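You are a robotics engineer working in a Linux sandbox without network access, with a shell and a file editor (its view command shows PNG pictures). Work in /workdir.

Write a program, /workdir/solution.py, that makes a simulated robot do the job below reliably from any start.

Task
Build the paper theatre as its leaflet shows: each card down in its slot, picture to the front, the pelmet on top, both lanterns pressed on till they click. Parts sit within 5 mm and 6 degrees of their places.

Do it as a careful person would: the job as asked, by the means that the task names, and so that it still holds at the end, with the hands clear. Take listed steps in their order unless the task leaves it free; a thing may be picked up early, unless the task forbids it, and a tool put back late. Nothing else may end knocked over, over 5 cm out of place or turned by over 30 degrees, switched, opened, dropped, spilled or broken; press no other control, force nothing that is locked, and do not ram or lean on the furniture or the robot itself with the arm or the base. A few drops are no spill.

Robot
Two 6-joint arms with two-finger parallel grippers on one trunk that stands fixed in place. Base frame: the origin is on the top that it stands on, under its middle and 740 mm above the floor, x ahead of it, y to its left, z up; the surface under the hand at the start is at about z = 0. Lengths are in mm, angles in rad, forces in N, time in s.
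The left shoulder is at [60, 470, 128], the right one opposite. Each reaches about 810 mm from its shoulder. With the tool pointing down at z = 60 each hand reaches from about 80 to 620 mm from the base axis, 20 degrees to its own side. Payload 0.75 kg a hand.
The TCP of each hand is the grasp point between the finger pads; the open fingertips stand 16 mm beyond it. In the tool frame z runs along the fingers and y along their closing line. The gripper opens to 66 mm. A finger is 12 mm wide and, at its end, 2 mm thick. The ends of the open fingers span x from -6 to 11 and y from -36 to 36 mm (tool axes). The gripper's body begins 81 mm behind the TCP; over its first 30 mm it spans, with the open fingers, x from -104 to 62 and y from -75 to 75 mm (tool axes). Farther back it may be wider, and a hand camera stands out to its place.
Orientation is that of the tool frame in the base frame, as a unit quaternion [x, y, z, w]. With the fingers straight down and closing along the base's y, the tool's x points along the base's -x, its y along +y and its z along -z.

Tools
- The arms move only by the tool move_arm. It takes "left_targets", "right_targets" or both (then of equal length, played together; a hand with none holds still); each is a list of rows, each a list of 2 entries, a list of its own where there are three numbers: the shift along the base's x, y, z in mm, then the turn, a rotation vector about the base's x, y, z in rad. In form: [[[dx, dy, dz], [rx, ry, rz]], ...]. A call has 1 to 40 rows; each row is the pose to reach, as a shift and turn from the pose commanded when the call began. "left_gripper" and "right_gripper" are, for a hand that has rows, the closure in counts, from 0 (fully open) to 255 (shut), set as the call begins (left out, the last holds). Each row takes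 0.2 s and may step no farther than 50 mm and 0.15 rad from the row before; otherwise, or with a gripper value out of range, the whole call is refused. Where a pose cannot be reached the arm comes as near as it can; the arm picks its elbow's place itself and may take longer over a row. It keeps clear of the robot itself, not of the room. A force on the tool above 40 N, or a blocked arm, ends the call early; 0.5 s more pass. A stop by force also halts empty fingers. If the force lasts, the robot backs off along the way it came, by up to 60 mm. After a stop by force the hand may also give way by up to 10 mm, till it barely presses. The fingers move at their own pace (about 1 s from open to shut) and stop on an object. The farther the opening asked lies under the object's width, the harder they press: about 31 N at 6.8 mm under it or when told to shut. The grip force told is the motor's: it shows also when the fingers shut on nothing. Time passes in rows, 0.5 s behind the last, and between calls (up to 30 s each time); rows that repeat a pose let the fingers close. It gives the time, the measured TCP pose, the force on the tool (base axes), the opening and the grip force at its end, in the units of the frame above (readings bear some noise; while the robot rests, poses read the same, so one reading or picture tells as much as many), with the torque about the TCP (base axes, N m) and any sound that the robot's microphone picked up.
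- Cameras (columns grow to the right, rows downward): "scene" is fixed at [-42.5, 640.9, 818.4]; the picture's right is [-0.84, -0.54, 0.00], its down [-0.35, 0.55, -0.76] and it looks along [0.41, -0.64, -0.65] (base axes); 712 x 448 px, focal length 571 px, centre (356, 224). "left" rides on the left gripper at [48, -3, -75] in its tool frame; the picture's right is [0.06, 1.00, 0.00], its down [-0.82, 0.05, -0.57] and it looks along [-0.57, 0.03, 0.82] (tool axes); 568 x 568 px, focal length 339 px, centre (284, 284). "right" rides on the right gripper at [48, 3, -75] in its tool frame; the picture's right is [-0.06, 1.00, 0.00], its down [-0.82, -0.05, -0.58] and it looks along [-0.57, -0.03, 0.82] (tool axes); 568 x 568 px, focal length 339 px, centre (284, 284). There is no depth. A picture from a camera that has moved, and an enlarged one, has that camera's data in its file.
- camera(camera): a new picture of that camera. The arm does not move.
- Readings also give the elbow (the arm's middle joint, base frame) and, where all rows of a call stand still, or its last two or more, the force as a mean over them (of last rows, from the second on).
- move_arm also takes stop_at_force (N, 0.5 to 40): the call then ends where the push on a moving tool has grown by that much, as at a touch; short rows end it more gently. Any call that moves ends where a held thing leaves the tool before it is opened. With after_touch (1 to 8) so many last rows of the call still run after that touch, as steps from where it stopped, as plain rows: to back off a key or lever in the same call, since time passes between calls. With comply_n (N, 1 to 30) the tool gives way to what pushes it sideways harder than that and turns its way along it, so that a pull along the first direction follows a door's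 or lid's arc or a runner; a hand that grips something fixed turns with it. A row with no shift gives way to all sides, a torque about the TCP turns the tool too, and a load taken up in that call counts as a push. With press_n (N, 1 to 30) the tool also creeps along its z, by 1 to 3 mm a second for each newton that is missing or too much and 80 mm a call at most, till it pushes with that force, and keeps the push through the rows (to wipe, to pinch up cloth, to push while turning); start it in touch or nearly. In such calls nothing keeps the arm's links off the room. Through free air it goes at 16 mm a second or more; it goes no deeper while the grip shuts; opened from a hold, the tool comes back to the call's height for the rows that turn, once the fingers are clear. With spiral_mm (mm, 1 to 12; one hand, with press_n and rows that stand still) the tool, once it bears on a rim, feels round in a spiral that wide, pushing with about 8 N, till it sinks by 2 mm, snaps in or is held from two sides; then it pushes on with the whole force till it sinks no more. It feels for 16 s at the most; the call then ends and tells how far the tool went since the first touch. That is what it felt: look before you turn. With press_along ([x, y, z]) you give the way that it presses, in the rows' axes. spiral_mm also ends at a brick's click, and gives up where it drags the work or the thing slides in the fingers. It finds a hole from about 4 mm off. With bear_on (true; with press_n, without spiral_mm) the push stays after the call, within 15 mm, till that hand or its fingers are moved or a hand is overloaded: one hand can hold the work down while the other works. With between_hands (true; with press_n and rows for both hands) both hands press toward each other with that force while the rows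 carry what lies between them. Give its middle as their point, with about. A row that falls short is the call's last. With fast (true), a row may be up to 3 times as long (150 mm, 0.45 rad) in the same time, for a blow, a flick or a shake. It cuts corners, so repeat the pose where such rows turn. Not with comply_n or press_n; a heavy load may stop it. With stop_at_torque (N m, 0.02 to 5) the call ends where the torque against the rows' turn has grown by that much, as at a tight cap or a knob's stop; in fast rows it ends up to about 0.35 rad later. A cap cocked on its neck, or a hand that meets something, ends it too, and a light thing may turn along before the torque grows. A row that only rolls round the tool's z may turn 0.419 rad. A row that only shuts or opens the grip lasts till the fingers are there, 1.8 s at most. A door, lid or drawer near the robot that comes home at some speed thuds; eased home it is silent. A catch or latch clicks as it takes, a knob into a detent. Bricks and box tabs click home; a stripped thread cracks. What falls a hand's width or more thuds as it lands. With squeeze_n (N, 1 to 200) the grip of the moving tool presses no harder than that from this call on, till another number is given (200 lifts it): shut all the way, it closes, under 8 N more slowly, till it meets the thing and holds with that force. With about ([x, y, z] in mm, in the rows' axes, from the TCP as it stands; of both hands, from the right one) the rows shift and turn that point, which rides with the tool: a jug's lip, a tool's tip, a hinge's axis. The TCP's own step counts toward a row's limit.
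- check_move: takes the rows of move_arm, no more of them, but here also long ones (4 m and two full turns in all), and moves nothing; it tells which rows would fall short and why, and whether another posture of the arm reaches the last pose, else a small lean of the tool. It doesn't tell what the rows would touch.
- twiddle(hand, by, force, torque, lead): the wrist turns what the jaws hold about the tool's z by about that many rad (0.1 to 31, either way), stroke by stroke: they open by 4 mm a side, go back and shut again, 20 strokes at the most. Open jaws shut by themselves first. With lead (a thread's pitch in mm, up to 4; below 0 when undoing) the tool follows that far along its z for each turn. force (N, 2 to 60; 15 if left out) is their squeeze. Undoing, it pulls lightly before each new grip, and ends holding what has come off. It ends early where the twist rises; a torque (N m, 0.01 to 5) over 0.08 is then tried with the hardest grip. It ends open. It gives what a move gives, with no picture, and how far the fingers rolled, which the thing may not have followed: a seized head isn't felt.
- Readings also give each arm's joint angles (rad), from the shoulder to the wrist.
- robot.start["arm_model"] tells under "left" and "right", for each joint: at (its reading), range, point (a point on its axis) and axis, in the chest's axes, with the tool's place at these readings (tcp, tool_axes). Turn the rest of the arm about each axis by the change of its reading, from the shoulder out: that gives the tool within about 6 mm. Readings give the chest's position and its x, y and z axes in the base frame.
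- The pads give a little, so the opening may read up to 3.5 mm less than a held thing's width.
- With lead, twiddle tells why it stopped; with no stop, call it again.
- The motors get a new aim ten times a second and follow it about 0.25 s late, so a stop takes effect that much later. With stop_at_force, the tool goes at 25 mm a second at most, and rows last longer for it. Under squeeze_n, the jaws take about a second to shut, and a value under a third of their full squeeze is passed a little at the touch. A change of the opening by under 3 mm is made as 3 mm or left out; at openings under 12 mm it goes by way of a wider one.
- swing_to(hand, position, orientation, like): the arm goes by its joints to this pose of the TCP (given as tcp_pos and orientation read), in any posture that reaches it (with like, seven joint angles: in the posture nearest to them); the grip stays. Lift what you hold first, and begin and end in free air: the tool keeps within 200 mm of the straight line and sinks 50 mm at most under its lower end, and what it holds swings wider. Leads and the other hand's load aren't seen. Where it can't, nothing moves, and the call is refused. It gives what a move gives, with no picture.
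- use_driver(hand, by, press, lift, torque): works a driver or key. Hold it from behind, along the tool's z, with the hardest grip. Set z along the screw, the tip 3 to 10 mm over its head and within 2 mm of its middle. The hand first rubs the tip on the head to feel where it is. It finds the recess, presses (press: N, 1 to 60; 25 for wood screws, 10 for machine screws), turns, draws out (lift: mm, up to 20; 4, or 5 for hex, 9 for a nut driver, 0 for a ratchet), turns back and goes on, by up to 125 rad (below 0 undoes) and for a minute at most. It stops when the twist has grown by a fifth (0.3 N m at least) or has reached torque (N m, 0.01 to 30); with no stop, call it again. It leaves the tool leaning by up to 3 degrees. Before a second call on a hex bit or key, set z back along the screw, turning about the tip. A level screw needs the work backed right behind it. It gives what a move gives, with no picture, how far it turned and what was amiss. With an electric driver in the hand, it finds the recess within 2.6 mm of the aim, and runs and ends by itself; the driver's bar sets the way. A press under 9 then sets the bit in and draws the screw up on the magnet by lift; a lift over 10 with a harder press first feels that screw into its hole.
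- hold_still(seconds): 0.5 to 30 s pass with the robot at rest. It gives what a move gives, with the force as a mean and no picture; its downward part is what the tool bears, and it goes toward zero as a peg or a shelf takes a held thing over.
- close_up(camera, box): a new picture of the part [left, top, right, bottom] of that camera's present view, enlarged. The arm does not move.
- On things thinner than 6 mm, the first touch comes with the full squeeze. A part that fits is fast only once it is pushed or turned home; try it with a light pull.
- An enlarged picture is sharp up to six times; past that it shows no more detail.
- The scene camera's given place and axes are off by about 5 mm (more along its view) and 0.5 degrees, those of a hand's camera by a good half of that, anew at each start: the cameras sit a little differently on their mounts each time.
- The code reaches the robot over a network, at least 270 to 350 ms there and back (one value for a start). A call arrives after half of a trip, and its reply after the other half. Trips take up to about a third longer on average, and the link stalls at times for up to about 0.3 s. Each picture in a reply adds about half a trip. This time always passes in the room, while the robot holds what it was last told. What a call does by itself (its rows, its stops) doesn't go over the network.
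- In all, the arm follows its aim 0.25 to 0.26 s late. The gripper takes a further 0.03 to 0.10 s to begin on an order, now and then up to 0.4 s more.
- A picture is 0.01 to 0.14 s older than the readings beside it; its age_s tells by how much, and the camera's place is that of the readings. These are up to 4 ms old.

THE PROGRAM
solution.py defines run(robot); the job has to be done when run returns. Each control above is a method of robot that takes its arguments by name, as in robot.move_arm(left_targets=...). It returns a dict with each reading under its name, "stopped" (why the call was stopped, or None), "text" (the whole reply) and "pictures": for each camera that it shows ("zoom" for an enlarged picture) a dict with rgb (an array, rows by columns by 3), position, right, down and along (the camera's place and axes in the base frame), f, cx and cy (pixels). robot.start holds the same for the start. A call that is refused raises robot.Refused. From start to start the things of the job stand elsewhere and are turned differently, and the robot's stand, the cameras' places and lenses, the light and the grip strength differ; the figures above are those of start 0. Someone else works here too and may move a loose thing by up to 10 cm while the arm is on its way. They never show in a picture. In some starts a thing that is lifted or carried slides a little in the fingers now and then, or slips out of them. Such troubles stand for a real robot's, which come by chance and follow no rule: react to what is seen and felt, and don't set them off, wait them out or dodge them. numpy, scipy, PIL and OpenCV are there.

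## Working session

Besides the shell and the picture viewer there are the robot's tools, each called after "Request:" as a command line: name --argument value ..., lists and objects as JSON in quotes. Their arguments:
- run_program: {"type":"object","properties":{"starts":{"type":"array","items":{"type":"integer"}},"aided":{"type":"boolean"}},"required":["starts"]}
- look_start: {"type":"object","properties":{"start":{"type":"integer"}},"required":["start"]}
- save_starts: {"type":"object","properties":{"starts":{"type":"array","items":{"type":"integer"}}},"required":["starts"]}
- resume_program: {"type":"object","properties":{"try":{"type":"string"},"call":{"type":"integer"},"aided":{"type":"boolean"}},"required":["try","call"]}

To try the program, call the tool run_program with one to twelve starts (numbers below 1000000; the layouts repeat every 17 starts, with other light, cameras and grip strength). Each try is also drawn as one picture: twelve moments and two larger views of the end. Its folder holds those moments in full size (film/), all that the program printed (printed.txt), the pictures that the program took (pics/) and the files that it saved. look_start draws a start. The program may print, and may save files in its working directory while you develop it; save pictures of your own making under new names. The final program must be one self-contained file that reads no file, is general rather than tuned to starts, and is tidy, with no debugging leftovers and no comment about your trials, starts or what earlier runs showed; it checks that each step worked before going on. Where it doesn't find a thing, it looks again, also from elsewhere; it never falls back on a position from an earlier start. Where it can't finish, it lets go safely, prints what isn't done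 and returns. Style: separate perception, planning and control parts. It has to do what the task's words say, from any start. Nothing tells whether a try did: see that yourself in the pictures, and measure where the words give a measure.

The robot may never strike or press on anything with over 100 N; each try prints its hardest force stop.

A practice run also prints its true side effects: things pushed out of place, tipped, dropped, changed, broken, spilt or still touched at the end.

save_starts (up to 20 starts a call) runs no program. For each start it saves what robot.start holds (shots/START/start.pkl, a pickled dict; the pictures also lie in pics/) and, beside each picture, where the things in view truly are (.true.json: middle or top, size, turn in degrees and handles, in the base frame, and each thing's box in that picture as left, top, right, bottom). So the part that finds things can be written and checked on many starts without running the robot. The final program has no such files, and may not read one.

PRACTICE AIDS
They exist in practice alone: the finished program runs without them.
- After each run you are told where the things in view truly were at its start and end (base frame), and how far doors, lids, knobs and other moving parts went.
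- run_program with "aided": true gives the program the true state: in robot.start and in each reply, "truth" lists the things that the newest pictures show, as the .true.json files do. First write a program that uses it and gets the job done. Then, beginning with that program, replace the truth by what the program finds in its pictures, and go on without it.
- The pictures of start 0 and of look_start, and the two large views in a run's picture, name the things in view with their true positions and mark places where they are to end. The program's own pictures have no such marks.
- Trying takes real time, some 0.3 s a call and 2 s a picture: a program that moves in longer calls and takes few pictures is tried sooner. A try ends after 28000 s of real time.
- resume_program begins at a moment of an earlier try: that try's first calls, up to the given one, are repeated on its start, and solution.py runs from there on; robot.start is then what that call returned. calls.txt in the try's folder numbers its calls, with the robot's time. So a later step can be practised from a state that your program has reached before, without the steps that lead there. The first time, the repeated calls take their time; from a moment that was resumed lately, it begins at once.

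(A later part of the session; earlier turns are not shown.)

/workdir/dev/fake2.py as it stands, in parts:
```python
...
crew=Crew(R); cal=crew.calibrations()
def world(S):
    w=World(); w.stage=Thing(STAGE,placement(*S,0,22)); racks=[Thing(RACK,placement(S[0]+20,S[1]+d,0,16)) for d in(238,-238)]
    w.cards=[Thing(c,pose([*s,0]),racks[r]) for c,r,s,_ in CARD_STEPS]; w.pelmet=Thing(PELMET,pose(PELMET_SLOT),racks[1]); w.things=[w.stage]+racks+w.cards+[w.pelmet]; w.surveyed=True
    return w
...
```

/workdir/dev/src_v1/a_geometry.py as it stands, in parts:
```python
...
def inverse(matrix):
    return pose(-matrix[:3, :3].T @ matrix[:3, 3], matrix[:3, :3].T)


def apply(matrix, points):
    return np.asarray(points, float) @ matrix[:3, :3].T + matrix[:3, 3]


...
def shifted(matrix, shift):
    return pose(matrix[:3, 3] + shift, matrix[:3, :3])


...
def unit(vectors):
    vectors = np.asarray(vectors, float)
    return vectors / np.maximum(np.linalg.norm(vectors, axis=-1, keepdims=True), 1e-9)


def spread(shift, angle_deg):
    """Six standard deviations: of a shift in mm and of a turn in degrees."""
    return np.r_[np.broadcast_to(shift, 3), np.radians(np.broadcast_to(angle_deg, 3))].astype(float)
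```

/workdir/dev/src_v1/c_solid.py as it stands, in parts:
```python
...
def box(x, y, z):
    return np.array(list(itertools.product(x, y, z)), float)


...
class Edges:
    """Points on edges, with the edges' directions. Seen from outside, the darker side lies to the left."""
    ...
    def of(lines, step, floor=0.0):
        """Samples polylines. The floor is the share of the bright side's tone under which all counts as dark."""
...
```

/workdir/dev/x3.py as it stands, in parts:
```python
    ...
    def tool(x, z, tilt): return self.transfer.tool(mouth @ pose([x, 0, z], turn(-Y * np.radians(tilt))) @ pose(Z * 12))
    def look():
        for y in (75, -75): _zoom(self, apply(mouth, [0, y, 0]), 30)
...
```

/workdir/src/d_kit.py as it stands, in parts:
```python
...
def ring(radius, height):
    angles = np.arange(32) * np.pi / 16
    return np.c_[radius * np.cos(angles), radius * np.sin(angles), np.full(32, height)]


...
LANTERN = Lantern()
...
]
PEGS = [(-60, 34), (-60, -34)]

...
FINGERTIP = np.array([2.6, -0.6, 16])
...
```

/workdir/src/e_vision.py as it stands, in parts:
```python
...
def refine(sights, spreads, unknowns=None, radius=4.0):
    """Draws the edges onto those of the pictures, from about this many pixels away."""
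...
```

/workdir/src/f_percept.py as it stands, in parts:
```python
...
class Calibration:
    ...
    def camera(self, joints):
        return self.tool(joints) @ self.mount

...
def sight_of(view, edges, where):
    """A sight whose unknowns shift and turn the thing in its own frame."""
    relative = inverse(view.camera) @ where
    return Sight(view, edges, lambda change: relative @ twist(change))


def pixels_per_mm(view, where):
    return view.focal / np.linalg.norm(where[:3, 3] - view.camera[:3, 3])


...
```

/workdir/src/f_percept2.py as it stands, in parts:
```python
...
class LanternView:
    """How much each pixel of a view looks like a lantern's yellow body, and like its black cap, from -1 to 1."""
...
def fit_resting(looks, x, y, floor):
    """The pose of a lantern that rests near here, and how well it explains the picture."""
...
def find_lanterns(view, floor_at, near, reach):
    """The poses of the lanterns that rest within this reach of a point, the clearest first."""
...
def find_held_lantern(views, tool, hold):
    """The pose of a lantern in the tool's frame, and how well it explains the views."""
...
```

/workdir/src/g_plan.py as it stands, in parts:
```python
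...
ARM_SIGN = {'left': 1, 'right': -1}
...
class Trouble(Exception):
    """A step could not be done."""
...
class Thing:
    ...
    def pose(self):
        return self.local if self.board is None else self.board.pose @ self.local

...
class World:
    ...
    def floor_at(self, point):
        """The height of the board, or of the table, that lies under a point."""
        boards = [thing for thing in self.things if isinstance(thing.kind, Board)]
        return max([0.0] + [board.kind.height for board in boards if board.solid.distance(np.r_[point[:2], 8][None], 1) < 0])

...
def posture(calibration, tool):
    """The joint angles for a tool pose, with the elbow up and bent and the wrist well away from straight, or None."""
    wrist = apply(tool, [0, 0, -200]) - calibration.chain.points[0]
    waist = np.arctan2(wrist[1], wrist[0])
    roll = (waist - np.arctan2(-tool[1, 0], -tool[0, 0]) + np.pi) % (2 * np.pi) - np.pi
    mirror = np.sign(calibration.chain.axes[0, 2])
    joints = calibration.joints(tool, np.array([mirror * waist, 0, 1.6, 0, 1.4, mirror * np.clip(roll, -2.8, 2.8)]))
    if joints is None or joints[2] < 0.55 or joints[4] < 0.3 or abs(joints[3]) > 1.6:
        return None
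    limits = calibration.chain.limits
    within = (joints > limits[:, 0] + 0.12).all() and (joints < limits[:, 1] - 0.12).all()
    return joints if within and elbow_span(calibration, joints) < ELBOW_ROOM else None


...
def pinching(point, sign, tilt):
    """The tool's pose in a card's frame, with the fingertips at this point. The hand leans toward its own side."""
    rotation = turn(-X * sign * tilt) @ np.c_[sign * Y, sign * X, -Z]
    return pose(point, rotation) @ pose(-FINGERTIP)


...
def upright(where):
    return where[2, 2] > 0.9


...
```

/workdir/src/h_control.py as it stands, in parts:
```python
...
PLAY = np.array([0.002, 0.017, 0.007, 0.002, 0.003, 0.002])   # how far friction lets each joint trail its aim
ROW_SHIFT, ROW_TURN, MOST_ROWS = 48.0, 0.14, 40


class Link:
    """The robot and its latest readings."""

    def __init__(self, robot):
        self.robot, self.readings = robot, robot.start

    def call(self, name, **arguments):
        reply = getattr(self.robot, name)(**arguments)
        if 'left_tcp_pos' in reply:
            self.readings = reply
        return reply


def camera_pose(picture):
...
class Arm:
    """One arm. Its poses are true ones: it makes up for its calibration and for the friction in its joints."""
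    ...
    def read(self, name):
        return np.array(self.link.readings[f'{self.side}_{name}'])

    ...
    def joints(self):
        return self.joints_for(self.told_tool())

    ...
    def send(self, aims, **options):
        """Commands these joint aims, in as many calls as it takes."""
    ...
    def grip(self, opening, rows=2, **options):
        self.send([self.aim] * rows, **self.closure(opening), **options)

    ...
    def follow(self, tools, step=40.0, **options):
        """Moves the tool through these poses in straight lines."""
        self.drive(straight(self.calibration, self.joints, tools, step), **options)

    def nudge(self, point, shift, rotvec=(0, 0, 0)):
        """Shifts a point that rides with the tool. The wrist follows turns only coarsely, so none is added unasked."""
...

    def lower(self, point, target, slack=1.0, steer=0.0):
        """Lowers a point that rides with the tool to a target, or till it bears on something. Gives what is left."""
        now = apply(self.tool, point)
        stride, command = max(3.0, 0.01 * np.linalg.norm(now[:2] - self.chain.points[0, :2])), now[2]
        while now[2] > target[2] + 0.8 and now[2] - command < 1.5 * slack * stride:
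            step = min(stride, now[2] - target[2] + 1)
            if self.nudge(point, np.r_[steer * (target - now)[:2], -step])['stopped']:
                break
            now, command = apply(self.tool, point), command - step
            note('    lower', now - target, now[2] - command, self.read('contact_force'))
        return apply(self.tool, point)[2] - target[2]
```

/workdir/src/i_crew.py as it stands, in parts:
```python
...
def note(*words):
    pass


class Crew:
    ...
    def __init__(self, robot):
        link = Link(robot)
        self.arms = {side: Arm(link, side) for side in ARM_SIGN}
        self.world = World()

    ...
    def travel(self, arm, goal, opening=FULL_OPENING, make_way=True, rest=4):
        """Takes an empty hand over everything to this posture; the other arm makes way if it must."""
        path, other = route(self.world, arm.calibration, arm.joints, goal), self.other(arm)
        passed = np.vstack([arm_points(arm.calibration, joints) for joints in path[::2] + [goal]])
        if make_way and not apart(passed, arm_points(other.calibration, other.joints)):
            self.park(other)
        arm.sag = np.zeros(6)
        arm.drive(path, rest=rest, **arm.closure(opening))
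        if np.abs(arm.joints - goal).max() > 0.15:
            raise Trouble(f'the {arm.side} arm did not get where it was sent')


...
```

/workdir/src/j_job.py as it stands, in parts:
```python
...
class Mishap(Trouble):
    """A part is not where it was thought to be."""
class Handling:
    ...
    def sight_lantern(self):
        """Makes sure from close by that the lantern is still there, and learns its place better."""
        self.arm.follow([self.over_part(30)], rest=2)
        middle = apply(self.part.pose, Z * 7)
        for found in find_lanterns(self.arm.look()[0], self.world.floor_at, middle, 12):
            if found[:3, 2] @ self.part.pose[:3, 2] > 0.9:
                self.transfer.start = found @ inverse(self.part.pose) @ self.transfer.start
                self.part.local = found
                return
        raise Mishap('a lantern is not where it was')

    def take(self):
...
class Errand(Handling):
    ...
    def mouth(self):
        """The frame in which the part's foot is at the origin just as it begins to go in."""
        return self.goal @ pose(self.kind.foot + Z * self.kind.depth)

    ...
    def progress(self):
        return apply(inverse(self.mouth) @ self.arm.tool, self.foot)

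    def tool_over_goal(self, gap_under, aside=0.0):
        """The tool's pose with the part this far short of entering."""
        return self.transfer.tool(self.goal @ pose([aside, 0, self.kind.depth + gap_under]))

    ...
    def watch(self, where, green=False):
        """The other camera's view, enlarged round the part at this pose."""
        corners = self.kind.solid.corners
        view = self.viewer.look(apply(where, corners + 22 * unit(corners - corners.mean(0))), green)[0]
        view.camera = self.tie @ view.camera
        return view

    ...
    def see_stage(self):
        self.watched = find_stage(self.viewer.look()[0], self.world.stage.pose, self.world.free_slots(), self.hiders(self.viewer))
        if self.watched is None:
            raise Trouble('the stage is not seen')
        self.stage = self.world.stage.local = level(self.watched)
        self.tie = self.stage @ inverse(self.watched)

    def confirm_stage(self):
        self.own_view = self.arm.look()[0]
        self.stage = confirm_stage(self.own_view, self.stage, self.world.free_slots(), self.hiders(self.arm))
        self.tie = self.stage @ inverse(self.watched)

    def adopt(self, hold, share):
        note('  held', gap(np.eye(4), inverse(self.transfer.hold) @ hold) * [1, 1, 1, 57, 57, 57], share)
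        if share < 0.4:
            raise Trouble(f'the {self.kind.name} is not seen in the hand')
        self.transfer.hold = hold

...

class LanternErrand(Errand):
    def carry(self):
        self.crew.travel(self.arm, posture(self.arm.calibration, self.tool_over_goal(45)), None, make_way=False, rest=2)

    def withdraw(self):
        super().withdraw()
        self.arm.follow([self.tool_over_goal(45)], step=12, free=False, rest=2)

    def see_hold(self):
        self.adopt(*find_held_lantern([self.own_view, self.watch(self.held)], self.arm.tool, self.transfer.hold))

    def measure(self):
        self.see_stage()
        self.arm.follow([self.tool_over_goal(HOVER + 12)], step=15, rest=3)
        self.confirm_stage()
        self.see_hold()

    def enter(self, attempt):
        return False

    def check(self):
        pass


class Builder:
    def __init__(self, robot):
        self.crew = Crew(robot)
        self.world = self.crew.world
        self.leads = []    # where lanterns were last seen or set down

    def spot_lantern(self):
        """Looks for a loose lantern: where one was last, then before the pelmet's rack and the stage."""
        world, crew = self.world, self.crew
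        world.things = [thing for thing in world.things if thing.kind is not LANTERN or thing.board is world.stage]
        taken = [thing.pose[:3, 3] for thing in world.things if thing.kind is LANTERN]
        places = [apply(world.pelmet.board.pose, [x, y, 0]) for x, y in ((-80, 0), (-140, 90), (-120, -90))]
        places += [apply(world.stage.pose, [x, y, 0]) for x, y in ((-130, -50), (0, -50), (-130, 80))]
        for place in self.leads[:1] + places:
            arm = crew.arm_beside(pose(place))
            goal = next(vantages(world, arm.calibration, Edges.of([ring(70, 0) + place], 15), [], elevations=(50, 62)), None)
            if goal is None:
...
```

```bash
cd /workdir && python3 - <<'E'
import re
def sub(path,old,new):
    s=open(path).read(); assert s.count(old)==1,(path,old,s.count(old)); open(path,'w').write(s.replace(old,new))
# control
sub('src/h_control.py','''ROW_SHIFT, ROW_TURN, MOST_ROWS = 48.0, 0.14, 40
''','''ROW_SHIFT, ROW_TURN, MOST_ROWS = 48.0, 0.14, 40
SINKING_DRAG = 8.0    # N: the most that friction alone shows of upward force while a hand sinks
''')
sub('src/h_control.py','''    """The robot and its latest readings."""

    def __init__(self, robot):
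        self.robot, self.readings = robot, robot.start
''','''    """The robot, its latest readings and the clicks that it has heard."""

    def __init__(self, robot):
        self.robot, self.readings, self.clicks = robot, robot.start, 0
''')
sub('src/h_control.py','''            self.readings = reply
        return reply''','''            self.readings = reply
        self.clicks += any(sound in str(reply.get('heard')) for sound in ('click', 'snap'))
        if reply.get('heard'): note('HEARD', reply['heard'])
        return reply''')
s=open('src/h_control.py').read()
s=s[:s.index('    def lower(')]+'''    def bears(self):
        return self.read('contact_force')[2] > SINKING_DRAG

    def lower(self, point, target, slack=1.0, steer=0.0):
        """Lowers a point that rides with the tool to a target, or till it bears on something. Gives what is left."""
        now, lag = apply(self.tool, point), 0.0
        stride = max(3.0, 0.01 * np.linalg.norm(now[:2] - self.chain.points[0, :2]))
        for _ in range(int((now[2] - target[2]) / stride) + 8):
            if now[2] < target[2] + 0.8 or lag > 1.5 * slack * stride:
                break
            step = min(stride, now[2] - target[2] + 1)
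            stopped = self.nudge(point, np.r_[steer * (target - now)[:2], -step])['stopped']
            before, now = now, apply(self.tool, point)
            lag = np.inf if stopped else max(0.0, lag + step + now[2] - before[2]) * self.bears()
            note('    lower', now - target, lag, self.read('contact_force'))
        return now[2] - target[2]

    def press(self, force):
        """Presses straight down with this force, and eases off."""
        self.send([self.aim] * 10, press_n=force, press_along=[0, 0, -1])
        self.aim = self.joints
'''
open('src/h_control.py','w').write(s)
# plan
sub('src/g_plan.py','''    """The joint angles for a tool pose, with the elbow up and bent and the wrist well away from straight, or None."""''',
'''    """The joint angles for a tool pose, or None. The elbow is up and bent, the wrist bent and off the waist's axis."""''')
sub('src/g_plan.py','''    if joints is None or joints[2] < 0.55 or joints[4] < 0.3 or abs(joints[3]) > 1.6:
        return None
''','''    if joints is None or joints[2] < 0.55 or joints[4] < 0.3 or abs(joints[3]) > 1.6 or np.hypot(*wrist[:2]) < 70:
        return None
''')
sub('src/i_crew.py','''        if np.abs(arm.joints - goal).max() > 0.15:
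            raise''','''        if np.abs(arm.miss(arm.calibration.tool(goal), FINGERTIP) / spread(45, 12)).max() > 1:
            raise''')
sub('src/i_crew.py','''        link = Link(robot)
        self.arms = {side: Arm(link, side) for side in ARM_SIGN}''','''        self.link = Link(robot)
        self.arms = {side: Arm(self.link, side) for side in ARM_SIGN}''')
# kit
sub('src/d_kit.py','PEGS = [(-60, 34), (-60, -34)]','PEGS, PEG_RADIUS = [(-60, 34), (-60, -34)], 3.0')
# percept
open('src/f_percept2.py','a').write('''

def find_peg(view, near):
    """How far a peg stands from where it is expected, across the line of sight."""
    right = unit(np.cross(apply(inverse(near), view.camera[:3, 3]), -Z)) * PEG_RADIUS
    sides = Edges.of([[right + Z, right + Z * 7], [Z * 7 - right, Z - right]], 0.5)
    fit = refine([sight_of(view, sides, near)], spread([0.7, 0.7, 0.01], 0.001), radius=pixels_per_mm(view, near))
    note('  peg', fit.unknowns[:2], fit.shares[0])
    return near[:3, :3] @ fit.unknowns[:3] * (fit.shares[0] > 0.6)
''')
# job
sub('src/j_job.py','''        for found in find_lanterns(self.arm.look()[0], self.world.floor_at, middle, 12):
            if found[:3, 2] @ self.part.pose[:3, 2] > 0.9:
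                self.transfer.start = found @ inverse(self.part.pose) @ self.transfer.start
                self.part.local = found
                return
        raise Mishap('a lantern is not where it was')
''','''        found, share = fit_resting(LanternView(self.arm.look()[0]), *middle[:2], self.world.floor_at(middle))
        note('  sighted', apply(found, Z * 7) - middle, share)
        if share < 0.4 or found[:3, 2] @ self.part.pose[:3, 2] < 0.9:
            raise Mishap('a lantern is not where it was')
        self.transfer.start = found @ inverse(self.part.pose) @ self.transfer.start
        self.part.local = found
''')
s=open('src/j_job.py').read()
a,b=s.index('class LanternErrand'),s.index('class Builder')
s=s[:a]+'''class LanternErrand(Errand):
    def carry(self):
        self.clicks = self.crew.link.clicks
        self.crew.travel(self.arm, posture(self.arm.calibration, self.tool_over_goal(45)), None, make_way=False, rest=2)

    def withdraw(self):
        super().withdraw()
        self.arm.follow([self.tool_over_goal(45)], step=12, free=False, rest=2)

    def see_hold(self, view):
        self.adopt(*find_held_lantern([self.own_view, view], self.arm.tool, self.transfer.hold))

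    def measure(self):
        """Finds the stage with both cameras, the peg, and the lantern in the hand."""
        self.see_stage()
        self.arm.follow([self.tool_over_goal(18)], step=15, rest=3)
        self.confirm_stage()
        view = self.watch(self.goal @ pose(Z * 14))
        correction = pose(-find_peg(view, self.goal))
        self.tie, view.camera = correction @ self.tie, correction @ view.camera
        self.see_hold(view)

    def seated(self):
        self.own_view = self.arm.look()[0]
        self.see_hold(self.watch(self.held))
        note('  home', self.progress())
        return np.hypot(*self.progress()[:2]) < PEG_RADIUS and self.progress()[2] < -3 and upright(self.held)

    def enter(self, attempt):
        """Lowers the lantern to its peg, bearing on it so lightly that it does not turn in the fingers."""
        arm, foot = self.arm, self.foot
        aim = apply(self.mouth, np.r_[np.zeros((3, 3)), ring(1.0, 0)[::8]][attempt])
        arm.lower(foot, aim + Z * 2.5, steer=0.5)
        for _ in range(3):
            miss = aim - apply(arm.tool, foot)
            if np.hypot(*miss[:2]) > 0.7 and miss[2] < -0.7:
                arm.nudge(foot, miss * [0.7, 0.7, 0.15])
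                note('    polish', self.progress(), arm.read('contact_force'))
        before = self.progress()
        arm.nudge(foot, (aim - apply(arm.tool, foot)) * [0.4, 0.4, 1] - Z * 2.5)
        note('PECK', before, self.progress(), arm.read('contact_force'))
        if self.progress()[2] > -1.2 and arm.bears():
            return False
        arm.lower(foot, aim - Z * 6, slack=0.5)
        return self.progress()[2] < -3 and self.seated()

    def press_home(self):
        """Presses on the shoulders of the lantern's cap till it clicks."""
        arm = self.arm
        straddling = self.goal @ pinching(Z * 19, ARM_SIGN[arm.side], 0)
        arm.follow([shifted(straddling, Z * 32)], step=12, free=False)
        arm.follow([shifted(straddling, Z * 18)], step=12)
        arm.grip(7.5)
        arm.lower(FINGERTIP, apply(straddling, FINGERTIP) - Z * 3, slack=0.5, steer=0.5)
        for force in (15, 22, 29):
            if self.crew.link.clicks == self.clicks:
                arm.press(force)
                note('PRESS', force, arm.miss(straddling, FINGERTIP) * [1, 1, 1, 57, 57, 57], arm.opening, arm.read('contact_force'))

    def let_go(self):
        self.arm.grip(LANTERN.opening)
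        for _ in range(3):
            if self.crew.link.clicks == self.clicks:
                self.press_home()
        self.arm.follow([shifted(self.arm.tool, Z * 15)], step=8, free=False, rest=0)
        super().let_go()

    def check(self):
        if self.crew.link.clicks == self.clicks:
            raise Trouble('a lantern does not click')


'''+s[b:]
open('src/j_job.py','w').write(s)
E
cat > dev/x4.py <<'E'
def _zoom(e, point, r=22):
    e.viewer.look(point + box([-r, r], [-r, r], [-r, r]) * 0.7)

_enter = LanternErrand.enter
def _lantern_enter(self, attempt):
    if attempt == 0:
        for _ in range(3):
            note('TRIAL', _enter(self, 0)); self.withdraw(); self.measure()
    return _enter(self, attempt)
LanternErrand.enter = _lantern_enter
_check = LanternErrand.check
LanternErrand.check = lambda self: (_zoom(self, self.mouth[:3, 3]), _check(self))
E
sed -n '/^def _pelmet_enter/,$p' dev/x3.py >> dev/x4.py; python3 dev/build.py dev/x4.py; cat dev/fake2.py | head -50
```

```text
1965 lines
"""Dry run of the lantern and pelmet planner with perfect arms"""
exec(open('/workdir/dev/lib.py').read())
import time
st=pickle.load(open('shots/12/start.pkl','rb'))
class R: start=st
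crew=Crew(R); cal=crew.calibrations()
def world(S):
    w=World(); w.stage=Thing(STAGE,placement(*S,0,22)); racks=[Thing(RACK,placement(S[0]+20,S[1]+d,0,16)) for d in(238,-238)]
    w.cards=[Thing(c,pose([*s,0]),racks[r]) for c,r,s,_ in CARD_STEPS]; w.pelmet=Thing(PELMET,pose(PELMET_SLOT),racks[1]); w.things=[w.stage]+racks+w.cards+[w.pelmet]; w.surveyed=True
    return w
def describe(tool): return f'tilt {np.degrees(np.arccos(-tool[2,2])):3.0f}'
if __name__=='__main__':
  for s in range(16):
    T={}
    for f in glob.glob(f'shots/{s}/pics/*.true.json'):
        for t in json.load(open(f))['things']: T[(t['name'],tuple(t['centre']))]=t
    pel=[t for t in T.values() if 'pelmet' in t['name']][0]['centre']; S=(pel[0]+15,pel[1]+238)
    w=world(S); crew.world=w
    ls=[Thing(LANTERN,resting(*t['centre'][:2],16,np.radians(t['yaw']) if t['tilt'] else None)) for t in T.values() if 'lantern' in t['name']]
    ls.sort(key=lambda l:not upright(l.pose)); w.things+=ls
    place=apply(w.pelmet.board.pose,[-80,0,0]); q=next(vantages(w,cal['right'],Edges.of([ring(70,0)+place],15),[],elevations=(50,62)),None)
    print(s,S,'eye',None if q is None else (cal['right'].camera(q)[:3,3]-place).round())
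    for l,peg in zip(ls,PEGS):
        t0=time.time()
        try:
            for k in range(3):
                if upright(l.pose): break
                t,goal=plan_righting(w,cal,l); c=cal[t.side]; a,b=t.tool(t.start),t.tool(goal)
                qa,qb=[posture(c,raised(x,w.ceiling())) for x in(a,b)]
                print('     right',t.side,l.pose[:3,2],describe(a),describe(b),'lean',np.degrees(np.arccos(goal[2,2])).round(),goal[:3,3].round(),posture(c,a),posture(c,b),len(route(w,c,qa,qb)),'%.1f'%(time.time()-t0))
                l.local=pose(goal[:3,3]*[1,1,0]) if goal[2,2]>.5 else goal
            e=LanternErrand(crew,l,pose([*peg,0])); t=e.transfer; c=cal[t.side]; v=e.vantage(); eye=e.viewer.calibration.camera(v)[:3,3]-e.goal[:3,3]
            print('   ',t.side,'room %.1f'%access(w,c,t.tool(t.start),l)[0],'roll',posture(c,t.tool(t.start))[5].round(1),'eye',eye.round(),'%.1f'%(time.time()-t0))
        except Trouble as x: print('    TROUBLE',x)
        l.board,l.local=w.stage,pose([*peg,0])
```

Request:
run_program --starts '[2,4,5,6,14,15]'

```text
start 2: the program ran to its end; ended at 664 s after 432 calls; force stops 0; side effects: none; picture: runs/024_start2/film.png
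truly, at the start (base frame, mm): flower bed card middle [234.0, 178.0, 21.0], turned -90.0 degrees; goose card middle [284.0, 108.0, 37.0], turned -90.0 degrees; owl card middle [284.0, 248.0, 40.0], turned -90.0 degrees; cake card middle [284.0, 178.0, 45.0], turned -90.0 degrees; hills card middle [339.0, 178.0, 37.0], turned -90.0 degrees; night sky card middle [406.0, 178.0, 69.0], turned -90.0 degrees; blossom tree card middle [338.0, -228.0, 57.0], turned -90.0 degrees; blossom tree card middle [341.0, -368.0, 57.0], turned -90.0 degrees; fir tree card middle [338.0, -298.0, 60.0], turned -90.0 degrees; fir tree card middle [403.0, -373.0, 60.0], turned -90.0 degrees; curtain card middle [402.0, -300.0, 71.0], turned -90.0 degrees; curtain card middle [406.0, -215.0, 71.0], turned -90.0 degrees; red pelmet middle [284.0, -298.0, 25.0], turned -90.0 degrees; yellow lantern middle [223.0, -253.0, 24.0], turned -69.0 degrees; yellow lantern middle [234.0, -376.0, 27.0], turned -82.0 degrees; theatre stage middle [299.0, -60.0, 15.0], turned -90.0 degrees
truly, at the end (base frame, mm): flower bed card middle [234.0, 178.0, 21.0], turned -90.0 degrees; goose card middle [284.0, 108.0, 37.0], turned -90.0 degrees; owl card middle [284.0, 248.0, 40.0], turned -90.0 degrees; cake card middle [284.0, 178.0, 45.0], turned -90.0 degrees; hills card middle [339.0, 178.0, 37.0], turned -90.0 degrees; night sky card middle [406.0, 178.0, 69.0], turned -90.0 degrees; blossom tree card middle [338.0, -228.0, 57.0], turned -90.0 degrees; blossom tree card middle [341.0, -368.0, 57.0], turned -90.0 degrees; fir tree card middle [338.0, -298.0, 60.0], turned -90.0 degrees; fir tree card middle [403.0, -373.0, 60.0], turned -90.0 degrees; curtain card middle [241.0, 7.0, 77.0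], turned -90.0 degrees; curtain card middle [246.0, -137.0, 77.0], turned -89.0 degrees; red pelmet middle [238.0, -74.0, 104.0], turned -92.0 degrees; yellow lantern middle [223.0, -253.0, 24.0], turned -69.0 degrees; yellow lantern middle [243.0, -27.0, 33.0], turned -62.0 degrees; theatre stage middle [303.0, -61.0, 15.0], turned -89.0 degrees
the right arm was stopped in row 3 (right hand): the held thing left the tool; the commanded pose is now the measured one

start 4: the program ran to its end; ended at 855 s after 549 calls; force stops 0; side effects: none; picture: runs/024_start4/film.png
truly, at the start (base frame, mm): flower bed card middle [184.0, 78.0, 21.0], turned -90.0 degrees; goose card middle [234.0, 8.0, 37.0], turned -90.0 degrees; owl card middle [234.0, 148.0, 40.0], turned -90.0 degrees; cake card middle [234.0, 78.0, 45.0], turned -90.0 degrees; hills card middle [289.0, 78.0, 37.0], turned -90.0 degrees; night sky card middle [356.0, 78.0, 69.0], turned -90.0 degrees; blossom tree card middle [288.0, -328.0, 57.0], turned -90.0 degrees; blossom tree card middle [291.0, -468.0, 57.0], turned -90.0 degrees; fir tree card middle [288.0, -398.0, 60.0], turned -90.0 degrees; fir tree card middle [353.0, -473.0, 60.0], turned -90.0 degrees; curtain card middle [352.0, -400.0, 71.0], turned -90.0 degrees; curtain card middle [356.0, -315.0, 71.0], turned -90.0 degrees; red pelmet middle [234.0, -398.0, 25.0], turned -90.0 degrees; yellow lantern middle [187.0, -350.0, 27.0], turned -111.0 degrees; yellow lantern middle [188.0, -436.0, 24.0], turned 177.0 degrees; album leaflet middle [563.0, 500.0, 133.0], turned -90.0 degrees
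truly, at the end (base frame, mm): flower bed card middle [184.0, 78.0, 21.0], turned -90.0 degrees; goose card middle [234.0, 8.0, 37.0], turned -90.0 degrees; owl card middle [234.0, 148.0, 40.0], turned -90.0 degrees; cake card middle [234.0, 78.0, 45.0], turned -90.0 degrees; hills card middle [289.0, 78.0, 37.0], turned -90.0 degrees; night sky card middle [356.0, 78.0, 69.0], turned -90.0 degrees; blossom tree card middle [288.0, -328.0, 57.0], turned -90.0 degrees; blossom tree card middle [291.0, -468.0, 57.0], turned -90.0 degrees; fir tree card middle [289.0, -398.0, 60.0], turned -90.0 degrees; fir tree card middle [353.0, -473.0, 60.0], turned -90.0 degrees; curtain card middle [200.0, -82.0, 77.0], turned -90.0 degrees; curtain card middle [202.0, -233.0, 77.0], turned -90.0 degrees; red pelmet middle [128.0, -161.0, 6.0], turned -84.0 degrees; yellow lantern middle [200.0, -124.0, 33.0], turned -50.0 degrees; yellow lantern middle [199.0, -192.0, 33.0], turned 156.0 degrees; theatre stage middle [260.0, -158.0, 15.0], turned -90.0 degrees

start 5: the program ran to its end; ended at 757 s after 496 calls; force stops 0; side effects: none; picture: runs/024_start5/film.png
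truly, at the start (base frame, mm): flower bed card middle [184.0, 178.0, 21.0], turned -90.0 degrees; goose card middle [234.0, 108.0, 37.0], turned -90.0 degrees; cake card middle [234.0, 178.0, 45.0], turned -90.0 degrees; hills card middle [289.0, 178.0, 37.0], turned -90.0 degrees; night sky card middle [356.0, 178.0, 69.0], turned -90.0 degrees; blossom tree card middle [288.0, -228.0, 57.0], turned -90.0 degrees; blossom tree card middle [291.0, -368.0, 57.0], turned -90.0 degrees; fir tree card middle [288.0, -298.0, 60.0], turned -90.0 degrees; fir tree card middle [353.0, -373.0, 60.0], turned -90.0 degrees; curtain card middle [352.0, -300.0, 71.0], turned -90.0 degrees; curtain card middle [356.0, -215.0, 71.0], turned -90.0 degrees; red pelmet middle [234.0, -298.0, 25.0], turned -90.0 degrees; yellow lantern middle [190.0, -292.0, 27.0], turned -97.0 degrees; yellow lantern middle [194.0, -351.0, 27.0], turned -102.0 degrees; theatre stage middle [249.0, -60.0, 15.0], turned -90.0 degrees; theatre leaflet middle [533.0, -123.0, 133.0], turned -98.0 degrees
truly, at the end (base frame, mm): flower bed card middle [184.0, 178.0, 21.0], turned -90.0 degrees; goose card middle [234.0, 108.0, 37.0], turned -90.0 degrees; owl card middle [234.0, 248.0, 40.0], turned -90.0 degrees; cake card middle [234.0, 178.0, 45.0], turned -90.0 degrees; hills card middle [289.0, 178.0, 37.0], turned -90.0 degrees; night sky card middle [356.0, 178.0, 69.0], turned -90.0 degrees; blossom tree card middle [288.0, -228.0, 57.0], turned -90.0 degrees; blossom tree card middle [291.0, -368.0, 57.0], turned -90.0 degrees; fir tree card middle [289.0, -297.0, 60.0], turned -90.0 degrees; fir tree card middle [353.0, -373.0, 60.0], turned -90.0 degrees; curtain card middle [190.0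, 13.0, 78.0], turned -86.0 degrees; curtain card middle [203.0, -141.0, 77.0], turned -87.0 degrees; red pelmet middle [192.0, -74.0, 101.0], turned -87.0 degrees; yellow lantern middle [195.0, -32.0, 33.0], turned -63.0 degrees; yellow lantern middle [200.0, -99.0, 33.0], turned -39.0 degrees; theatre stage middle [257.0, -61.0, 15.0], turned -86.0 degrees
the right arm was stopped in row 3 (right hand): the held thing left the tool; the commanded pose is now the measured one

start 6: the program ran to its end; ended at 637 s after 412 calls; force stops 0; side effects: none; picture: runs/024_start6/film.png
truly, at the start (base frame, mm): flower bed card middle [234.0, 78.0, 21.0], turned -90.0 degrees; goose card middle [284.0, 8.0, 37.0], turned -90.0 degrees; owl card middle [284.0, 148.0, 40.0], turned -90.0 degrees; cake card middle [284.0, 78.0, 45.0], turned -90.0 degrees; hills card middle [339.0, 78.0, 37.0], turned -90.0 degrees; night sky card middle [406.0, 78.0, 69.0], turned -90.0 degrees; blossom tree card middle [338.0, -328.0, 57.0], turned -90.0 degrees; blossom tree card middle [341.0, -468.0, 57.0], turned -90.0 degrees; fir tree card middle [338.0, -398.0, 60.0], turned -90.0 degrees; fir tree card middle [403.0, -473.0, 60.0], turned -90.0 degrees; curtain card middle [402.0, -400.0, 71.0], turned -90.0 degrees; curtain card middle [406.0, -315.0, 71.0], turned -90.0 degrees; red pelmet middle [284.0, -398.0, 25.0], turned -90.0 degrees; yellow lantern middle [236.0, -361.0, 27.0], turned -95.0 degrees; yellow lantern middle [241.0, -460.0, 27.0], turned -109.0 degrees; spacer strip middle [362.0, 450.0, 15.0], turned -90.0 degrees
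truly, at the end (base frame, mm): flower bed card middle [234.0, 78.0, 21.0], turned -90.0 degrees; goose card middle [284.0, 8.0, 37.0], turned -90.0 degrees; owl card middle [284.0, 148.0, 40.0], turned -90.0 degrees; cake card middle [284.0, 78.0, 45.0], turned -90.0 degrees; hills card middle [339.0, 78.0, 37.0], turned -90.0 degrees; night sky card middle [406.0, 78.0, 69.0], turned -90.0 degrees; blossom tree card middle [338.0, -328.0, 57.0], turned -90.0 degrees; blossom tree card middle [341.0, -468.0, 57.0], turned -90.0 degrees; fir tree card middle [338.0, -398.0, 60.0], turned -90.0 degrees; fir tree card middle [403.0, -473.0, 60.0], turned -90.0 degrees; curtain card middle [252.0, -83.0, 77.0], turned -90.0 degrees; curtain card middle [253.0, -234.0, 77.0], turned -90.0 degrees; red pelmet middle [199.0, -162.0, 6.0], turned -87.0 degrees; yellow lantern middle [250.0, -125.0, 34.0], turned -20.0 degrees; yellow lantern middle [241.0, -460.0, 27.0], turned -109.0 degrees; theatre stage middle [310.0, -158.0, 15.0], turned -90.0 degrees
the right arm was stopped in row 5 (right hand): the held thing left the tool; the commanded pose is now the measured one

start 14: the program ran to its end; ended at 849 s after 573 calls; force stops 0; side effects: none; picture: runs/024_start14/film.png
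truly, at the start (base frame, mm): flower bed card middle [234.0, 128.0, 21.0], turned -90.0 degrees; goose card middle [284.0, 58.0, 37.0], turned -90.0 degrees; owl card middle [284.0, 198.0, 40.0], turned -90.0 degrees; cake card middle [284.0, 128.0, 45.0], turned -90.0 degrees; hills card middle [339.0, 128.0, 37.0], turned -90.0 degrees; night sky card middle [406.0, 128.0, 69.0], turned -90.0 degrees; blossom tree card middle [337.0, -278.0, 57.0], turned -90.0 degrees; blossom tree card middle [341.0, -418.0, 57.0], turned -90.0 degrees; fir tree card middle [337.0, -348.0, 60.0], turned -90.0 degrees; fir tree card middle [402.0, -423.0, 60.0], turned -90.0 degrees; curtain card middle [402.0, -351.0, 71.0], turned -90.0 degrees; curtain card middle [406.0, -265.0, 71.0], turned -90.0 degrees; red pelmet middle [284.0, -348.0, 25.0], turned -90.0 degrees; yellow lantern middle [236.0, -318.0, 24.0], turned 106.0 degrees; yellow lantern middle [243.0, -383.0, 27.0], turned -85.0 degrees; spacer strip middle [362.0, 450.0, 15.0], turned -90.0 degrees
truly, at the end (base frame, mm): flower bed card middle [234.0, 128.0, 21.0], turned -90.0 degrees; goose card middle [284.0, 58.0, 37.0], turned -90.0 degrees; owl card middle [284.0, 198.0, 40.0], turned -90.0 degrees; cake card middle [284.0, 128.0, 45.0], turned -90.0 degrees; hills card middle [339.0, 128.0, 37.0], turned -90.0 degrees; night sky card middle [406.0, 128.0, 69.0], turned -90.0 degrees; blossom tree card middle [337.0, -278.0, 57.0], turned -90.0 degrees; blossom tree card middle [341.0, -418.0, 57.0], turned -90.0 degrees; fir tree card middle [336.0, -347.0, 60.0], turned -90.0 degrees; fir tree card middle [402.0, -423.0, 60.0], turned -90.0 degrees; curtain card middle [247.0, -32.0, 77.0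], turned -89.0 degrees; curtain card middle [250.0, -184.0, 77.0], turned -89.0 degrees; red pelmet middle [168.0, -111.0, 6.0], turned -87.0 degrees; yellow lantern middle [246.0, -142.0, 33.0], turned 118.0 degrees; yellow lantern middle [245.0, -74.0, 33.0], turned -25.0 degrees; theatre stage middle [306.0, -107.0, 15.0], turned -89.0 degrees
the right arm was stopped in row 3 (right hand): the held thing left the tool; the commanded pose is now the measured one

start 15: the program ran to its end; ended at 727 s after 476 calls; force stops 0; side effects: pt pelmet is still touched; picture: runs/024_start15/film.png
truly, at the start (base frame, mm): flower bed card middle [234.0, 128.0, 21.0], turned -90.0 degrees; goose card middle [284.0, 58.0, 37.0], turned -90.0 degrees; owl card middle [284.0, 198.0, 40.0], turned -90.0 degrees; cake card middle [284.0, 128.0, 45.0], turned -90.0 degrees; hills card middle [339.0, 128.0, 37.0], turned -90.0 degrees; night sky card middle [406.0, 128.0, 69.0], turned -90.0 degrees; blossom tree card middle [337.0, -278.0, 57.0], turned -90.0 degrees; blossom tree card middle [341.0, -418.0, 57.0], turned -90.0 degrees; fir tree card middle [337.0, -348.0, 60.0], turned -90.0 degrees; fir tree card middle [402.0, -423.0, 60.0], turned -90.0 degrees; curtain card middle [402.0, -351.0, 71.0], turned -90.0 degrees; curtain card middle [406.0, -265.0, 71.0], turned -90.0 degrees; red pelmet middle [284.0, -348.0, 25.0], turned -90.0 degrees; yellow lantern middle [231.0, -317.0, 24.0], turned -64.0 degrees; yellow lantern middle [243.0, -381.0, 27.0], turned -114.0 degrees; theatre stage middle [299.0, -110.0, 15.0], turned -90.0 degrees
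truly, at the end (base frame, mm): flower bed card middle [234.0, 128.0, 21.0], turned -90.0 degrees; goose card middle [284.0, 58.0, 37.0], turned -90.0 degrees; owl card middle [284.0, 198.0, 40.0], turned -90.0 degrees; cake card middle [284.0, 128.0, 45.0], turned -90.0 degrees; hills card middle [339.0, 128.0, 37.0], turned -90.0 degrees; night sky card middle [406.0, 128.0, 69.0], turned -90.0 degrees; blossom tree card middle [337.0, -278.0, 57.0], turned -90.0 degrees; blossom tree card middle [341.0, -418.0, 57.0], turned -90.0 degrees; fir tree card middle [342.0, -348.0, 60.0], turned -90.0 degrees; fir tree card middle [402.0, -423.0, 60.0], turned -90.0 degrees; curtain card middle [246.0, -37.0, 77.0], turned -87.0 degrees; curtain card middle [254.0, -188.0, 77.0], turned -87.0 degrees; red pelmet middle [233.0, -107.0, 185.0], turned -88.0 degrees; yellow lantern middle [231.0, -317.0, 24.0], turned -64.0 degrees; yellow lantern middle [246.0, -79.0, 33.0], turned -60.0 degrees; theatre stage middle [307.0, -109.0, 15.0], turned -87.0 degrees
the right arm was stopped in row 3 (right hand): the held thing left the tool; the commanded pose is now the measured one
Traceback (most recent call last):
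  File "solution.py", line 1957, in run
    _run(recorder)
    ~~~~^^^^^^^^^^
  File "solution.py", line 1836, in run
    Builder(robot).build()
    ~~~~~~~~~~~~~~~~~~~~^^
  File "solution.py", line 1887, in _build
    PelmetErrand(self.crew, self.world.pelmet, pose(PELMET_PLACE)).carry_out()
    ~~~~~~~~~~~~~~~~~~~~~~~~~~~~~~~~~~~~~~~~~~~~~~~~~~~~~~~~~~~~~~~~~~~~~~~~^^
  File "solution.py", line 1649, in carry_out
    raise Trouble(f'the {self.kind.name} does not go in')
<run_path>.Trouble: the pelmet does not go in
```

```bash
cd /workdir; for s in 2 4 5 6 14 15; do echo == $s; grep -E "PECK|TRIAL|PRESS|HEARD|TROUBLE|MISHAP|righting|gripped" runs/024_start$s/notes.txt | sed 's/  */ /g' | cut -c1-112 | awk '/TRIAL/{printf " %s\n",$3;next} /PECK/{printf "%s",$0; getline n; if (n ~ /TRIAL/) {split(n,a," "); printf " %s\n",a[3]} else {printf "\n%s\n",n}; next} {print}' | head -24; done
```

```text
== 2
[43] MISHAP a lantern is not where it was
[63] gripped 14.80 [ 0.36 0.22 1.48 0.03 0.03 -0.29]
[73] PECK [ 1.45 -0.55 0.28] [ 1.6 0.47 -0.65] [-0.4 -2.2 4.9] False
[85] PECK [0.4 0.36 1.42] [-0.12 -0.58 -3.64] [-0.7 -0.4 6. ] True
[103] PECK [-1.08 -1.2 -0.75] [-0.73 -0.48 -1.18] [-1. -6. 6.8] True
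[119] PECK [-1.03 -1.39 -0.91] [-0.84 -1.39 -1.31] [-3.4 -7. 4.8]
[134] PECK [-0.18 0.48 2.41] [-0.36 0.46 -1.09] [0.9 1.1 8.9]
[146] PECK [ 0.5 -0.15 -0.34] [ 0.17 0.09 -0.95] [1.8 2.8 6.5]
[158] HEARD snap
[160] TROUBLE the right arm was stopped in row 3 (right hand): the held thing left the tool; the commanded pose 
[181] gripped 2.00 [-0.08 0.13 1.01 -1.05 1.5 -0.15]
[215] gripped 2.00 [ 0.31 -0.34 -0.23 -1.09 1.14 -0.16]
[248] gripped 10.20 [-0.45 1.55 0.87 0.03 -0.21 -0.09]
== 4
[53] gripped 15.10 [-0.37 0.18 1. 0.37 -0.08 0.25]
[65] PECK [-0.26 0.09 1.58] [-0.51 1.85 -0.38] [-1.2 -6.1 7.1] False
[78] PECK [0.15 0.28 1.41] [ 0.03 0.01 -1.49] [ 0. -0.8 9.5] True
[93] PECK [0.44 0.03 1.46] [ 0.01 -0.18 -2.88] [0.5 0.4 6.2] True
[108] PECK [-0.42 0.05 1.97] [-0.07 0.91 -0.78] [ 2.8 2.5 11.4]
[119] PECK [-0.17 -0.37 2.95] [ 0.13 0.17 -2.54] [1.9 1.1 6.5]
[131] HEARD snap
[138] righting [ 141.37 -159.77 8. ] [-1. 0. 0.]
[152] gripped 15.10 [ 0.1 -0.21 1.43 0.03 -0.53 0.71]
[168] righting [ 136.16 -259.15 0.7 ] [-0. -0.09 1. ]
[181] gripped 14.80 [-0.41 0.54 1.83 0.21 0.42 0.76]
[210] gripped 14.80 [-0.17 0.43 1.01 0.58 -0.01 0.38]
[222] PECK [-0.03 0.43 1.62] [ 0.27 -0.25 -0.88] [ 1.1 0.3 10.6] False
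[234] PECK [-0.12 0.25 1.96] [ 0.35 0.72 -1.39] [ 1.5 1.7 11.7] True
[250] PECK [0.06 0.09 2.86] [-0.11 0.29 -1.34] [2.3 0.4 6.5] True
[267] PECK [-0.24 -0.13 1.29] [-0.07 0.66 -0.83] [ 0.8 1.4 13. ]
[279] PECK [ 0.16 -0.26 3.23] [ 0.09 0.47 -1.25] [ 1.8 2.9 10.3]
[293] HEARD snap
[311] gripped 2.00 [-0.62 1.65 1.06 0.36 -0.79 0.42]
[343] gripped 2.00 [-0.36 -0.33 1.16 0.07 -0.68 0.23]
[376] gripped 10.10 [ 0.47 0.09 -0.16 0.46 -1.06 0.46]
== 5
[57] gripped 14.70 [ 0.58 0.37 1.15 0.11 -0.41 -0.37]
[69] PECK [-0.25 0.19 0.32] [ 0.4 -1.07 -2.3 ] [0.4 5.9 6.7] True
[84] PECK [-0.52 -0.94 0.42] [-0.45 -0.44 -1.87] [1.7 2.8 6.1] True
[98] PECK [ 0.52 -1.88 0.47] [ 0.14 -0.83 -0.94] [0.5 0.1 5.6] True
[114] PECK [ 0.78 -1.35 0.08] [ 0.31 -0.02 -2.93] [2.8 4.6 5.7]
[130] PECK [-0.55 0.64 0.59] [-0.61 0.8 -1.03] [2.8 8.5 7.3]
[142] HEARD snap
[165] gripped 15.20 [ 0.06 0.48 2.79 -0.04 -0.29 -0.34]
[176] PECK [-0.24 0.38 1.61] [-0.04 1.15 -0.23] [ 0.6 8.2 12.8] False
[187] PECK [0.29 0.4 1.92] [-0.09 0.87 -0.58] [ 2.4 5.1 11.2] False
[200] PECK [-0.31 -0.11 2.5 ] [-0.18 -0.28 -2.38] [3.5 3.8 7.1] True
[215] PECK [0.24 0.17 1.81] [ 0.13 0.81 -0.87] [ 2. 3.1 11. ]
[226] PECK [ 0.22 -0.52 1.76] [-0.14 -0.51 -2.32] [1.5 3.8 6.5]
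[238] HEARD snap
[240] TROUBLE the right arm was stopped in row 3 (right hand): the held thing left the tool; the commanded pose 
[258] gripped 2.20 [-0.56 -0.32 1.44 0.11 -0.56 -0.81]
[291] gripped 2.20 [ 0.16 1.05 0.82 0.2 -0.17 -0.28]
[325] gripped 10.30 [-0.85 0.33 1.28 0.12 -0.48 -0.39]
== 6
[54] gripped 14.80 [ 0.69 0.76 0.58 -0.21 -0.22 -0.16]
[65] PECK [0.01 0.09 0.33] [-0.28 -0.28 -1.56] [1.8 3.2 7.9] True
[79] PECK [0.19 0.25 1.55] [ 0.36 0.24 -1.04] [ 2.2 2.3 11.3] False
[90] PECK [-0.13 -0.58 2.56] [ 0.41 0.12 -1.13] [ 3. 6.7 13. ] False
[101] PECK [ 0.21 -0.24 2.69] [ 0.46 0.66 -0.9 ] [ 0.5 0.7 12. ]
[113] PECK [-0.41 -0.22 1.17] [-0.5 0.15 -1.01] [ 1.8 2.3 11.9]
[126] PECK [-0.25 -0.96 0.58] [-0.29 -0.6 -1.22] [ 0.3 -2.1 10.4]
[140] PRESS 15 [-0.52 -2.62 1.53 -0.98 0.49 -0.12] 9.40 [ 2.1 5. 19.8]
[141] PRESS 22 [-0.03 -3.48 1.78 -1.46 0.64 -0.3 ] 9.80 [ 1.2 3.7 26.8]
[142] PRESS 29 [ 0.04 -5.26 2.73 -2.03 0.88 -0.24] 10.90 [-0.4 1.7 38.2]
[143] TROUBLE the right arm was stopped in row 5 (right hand): the held thing left the tool; the commanded pose 
[161] gripped 2.10 [-0.17 0.91 1.97 0.07 -0.19 -0.2 ]
[199] gripped 2.20 [ 0.32 -0.18 1.67 -0.76 1.29 -0.61]
[237] gripped 10.00 [ 0.66 0.08 1.02 -0.17 -0.65 -0.23]
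== 14
[56] gripped 14.80 [-0.12 0.33 2.07 0.58 -0.41 0.15]
[68] PECK [-0.31 -1.48 0.45] [-0.49 -0.97 -1.05] [-1.9 -5.6 4.7] True
[83] PECK [0.45 0.22 1.3 ] [ 0.66 0.42 -0.74] [1.6 3.3 9.9] False
[94] PECK [ 0.41 -0.1 1.85] [ 0.76 0.39 -0.37] [ 2.6 3.3 11.4] False
[105] PECK [-0.28 -0.44 1.81] [-0.24 0.2 -2.88] [1.8 1.9 6.1]
[118] HEARD snap
[118] PRESS 15 [ 0.21 -4.26 -1.57 -1.28 0.6 -0.1 ] 7.00 [-0.9 -0.7 0. ]
[124] righting [ 166.89 -206.58 0.7 ] [-0. -0.09 1. ]
[138] gripped 15.20 [ 0.07 0.21 0.89 0.2 -0. 0.13]
[167] gripped 14.80 [ 0.03 0.34 1.15 0.87 -0.21 0.77]
[179] PECK [-0.06 -0.12 1.34] [ 0.42 0.1 -0.19] [ 2.2 3. 11.3] False
[192] PECK [ 0.44 -0.02 1.03] [ 0.5 -0.2 -1.58] [3.1 3.1 5.9] True
[207] PECK [0.16 0.59 2.77] [ 0.41 1.69 -0.66] [ 3.5 4.7 11.5] False
[219] PECK [-0.36 -0.37 2.03] [-0.11 -0.58 -1.93] [2.4 2.9 8.1]
[231] HEARD snap
[234] TROUBLE the right arm was stopped in row 3 (right hand): the held thing left the tool; the commanded pose 
[255] gripped 2.20 [ 0.57 -0.24 3.14 -0.88 0.94 0.41]
[290] gripped 2.20 [ 0.01 -0.37 1.85 -0.87 1.28 0.8 ]
[324] gripped 10.40 [ 0.48 0.53 1.97 0.38 -0.8 0.53]
== 15
[55] gripped 15.00 [-0.09 0.22 -0.09 0.06 -0.17 -0.21]
[65] PECK [ 0.48 -0.5 2.9 ] [ 0.41 -0.28 -1.6 ] [1.7 2.2 8.6] True
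[80] PECK [ 0.55 -0.14 2.51] [ 0.04 -0.3 -2.58] [2.4 3.1 7.2] True
[95] PECK [ 0.56 -0.36 1.78] [-0.21 -0.43 -2.31] [2.2 1.6 7. ] True
[111] PECK [-1.35 -1.34 -0.03] [-1.46 -1.34 -0.43] [-3. -6. 10.1]
[124] PECK [-0.34 -0.94 -0.11] [-0.31 -0.56 -1.49] [-0.8 -2.4 4.8]
[136] HEARD snap
[138] TROUBLE the right arm was stopped in row 3 (right hand): the held thing left the tool; the commanded pose 
[158] gripped 2.20 [ 0.13 0.18 2.43 -0.72 1.29 -0.51]
[194] gripped 2.20 [-0.17 0.6 1.29 -0.86 1.6 -0.42]
[229] gripped 10.40 [-1.74 -0.32 1.44 -0.17 -0.18 -0.46]
```

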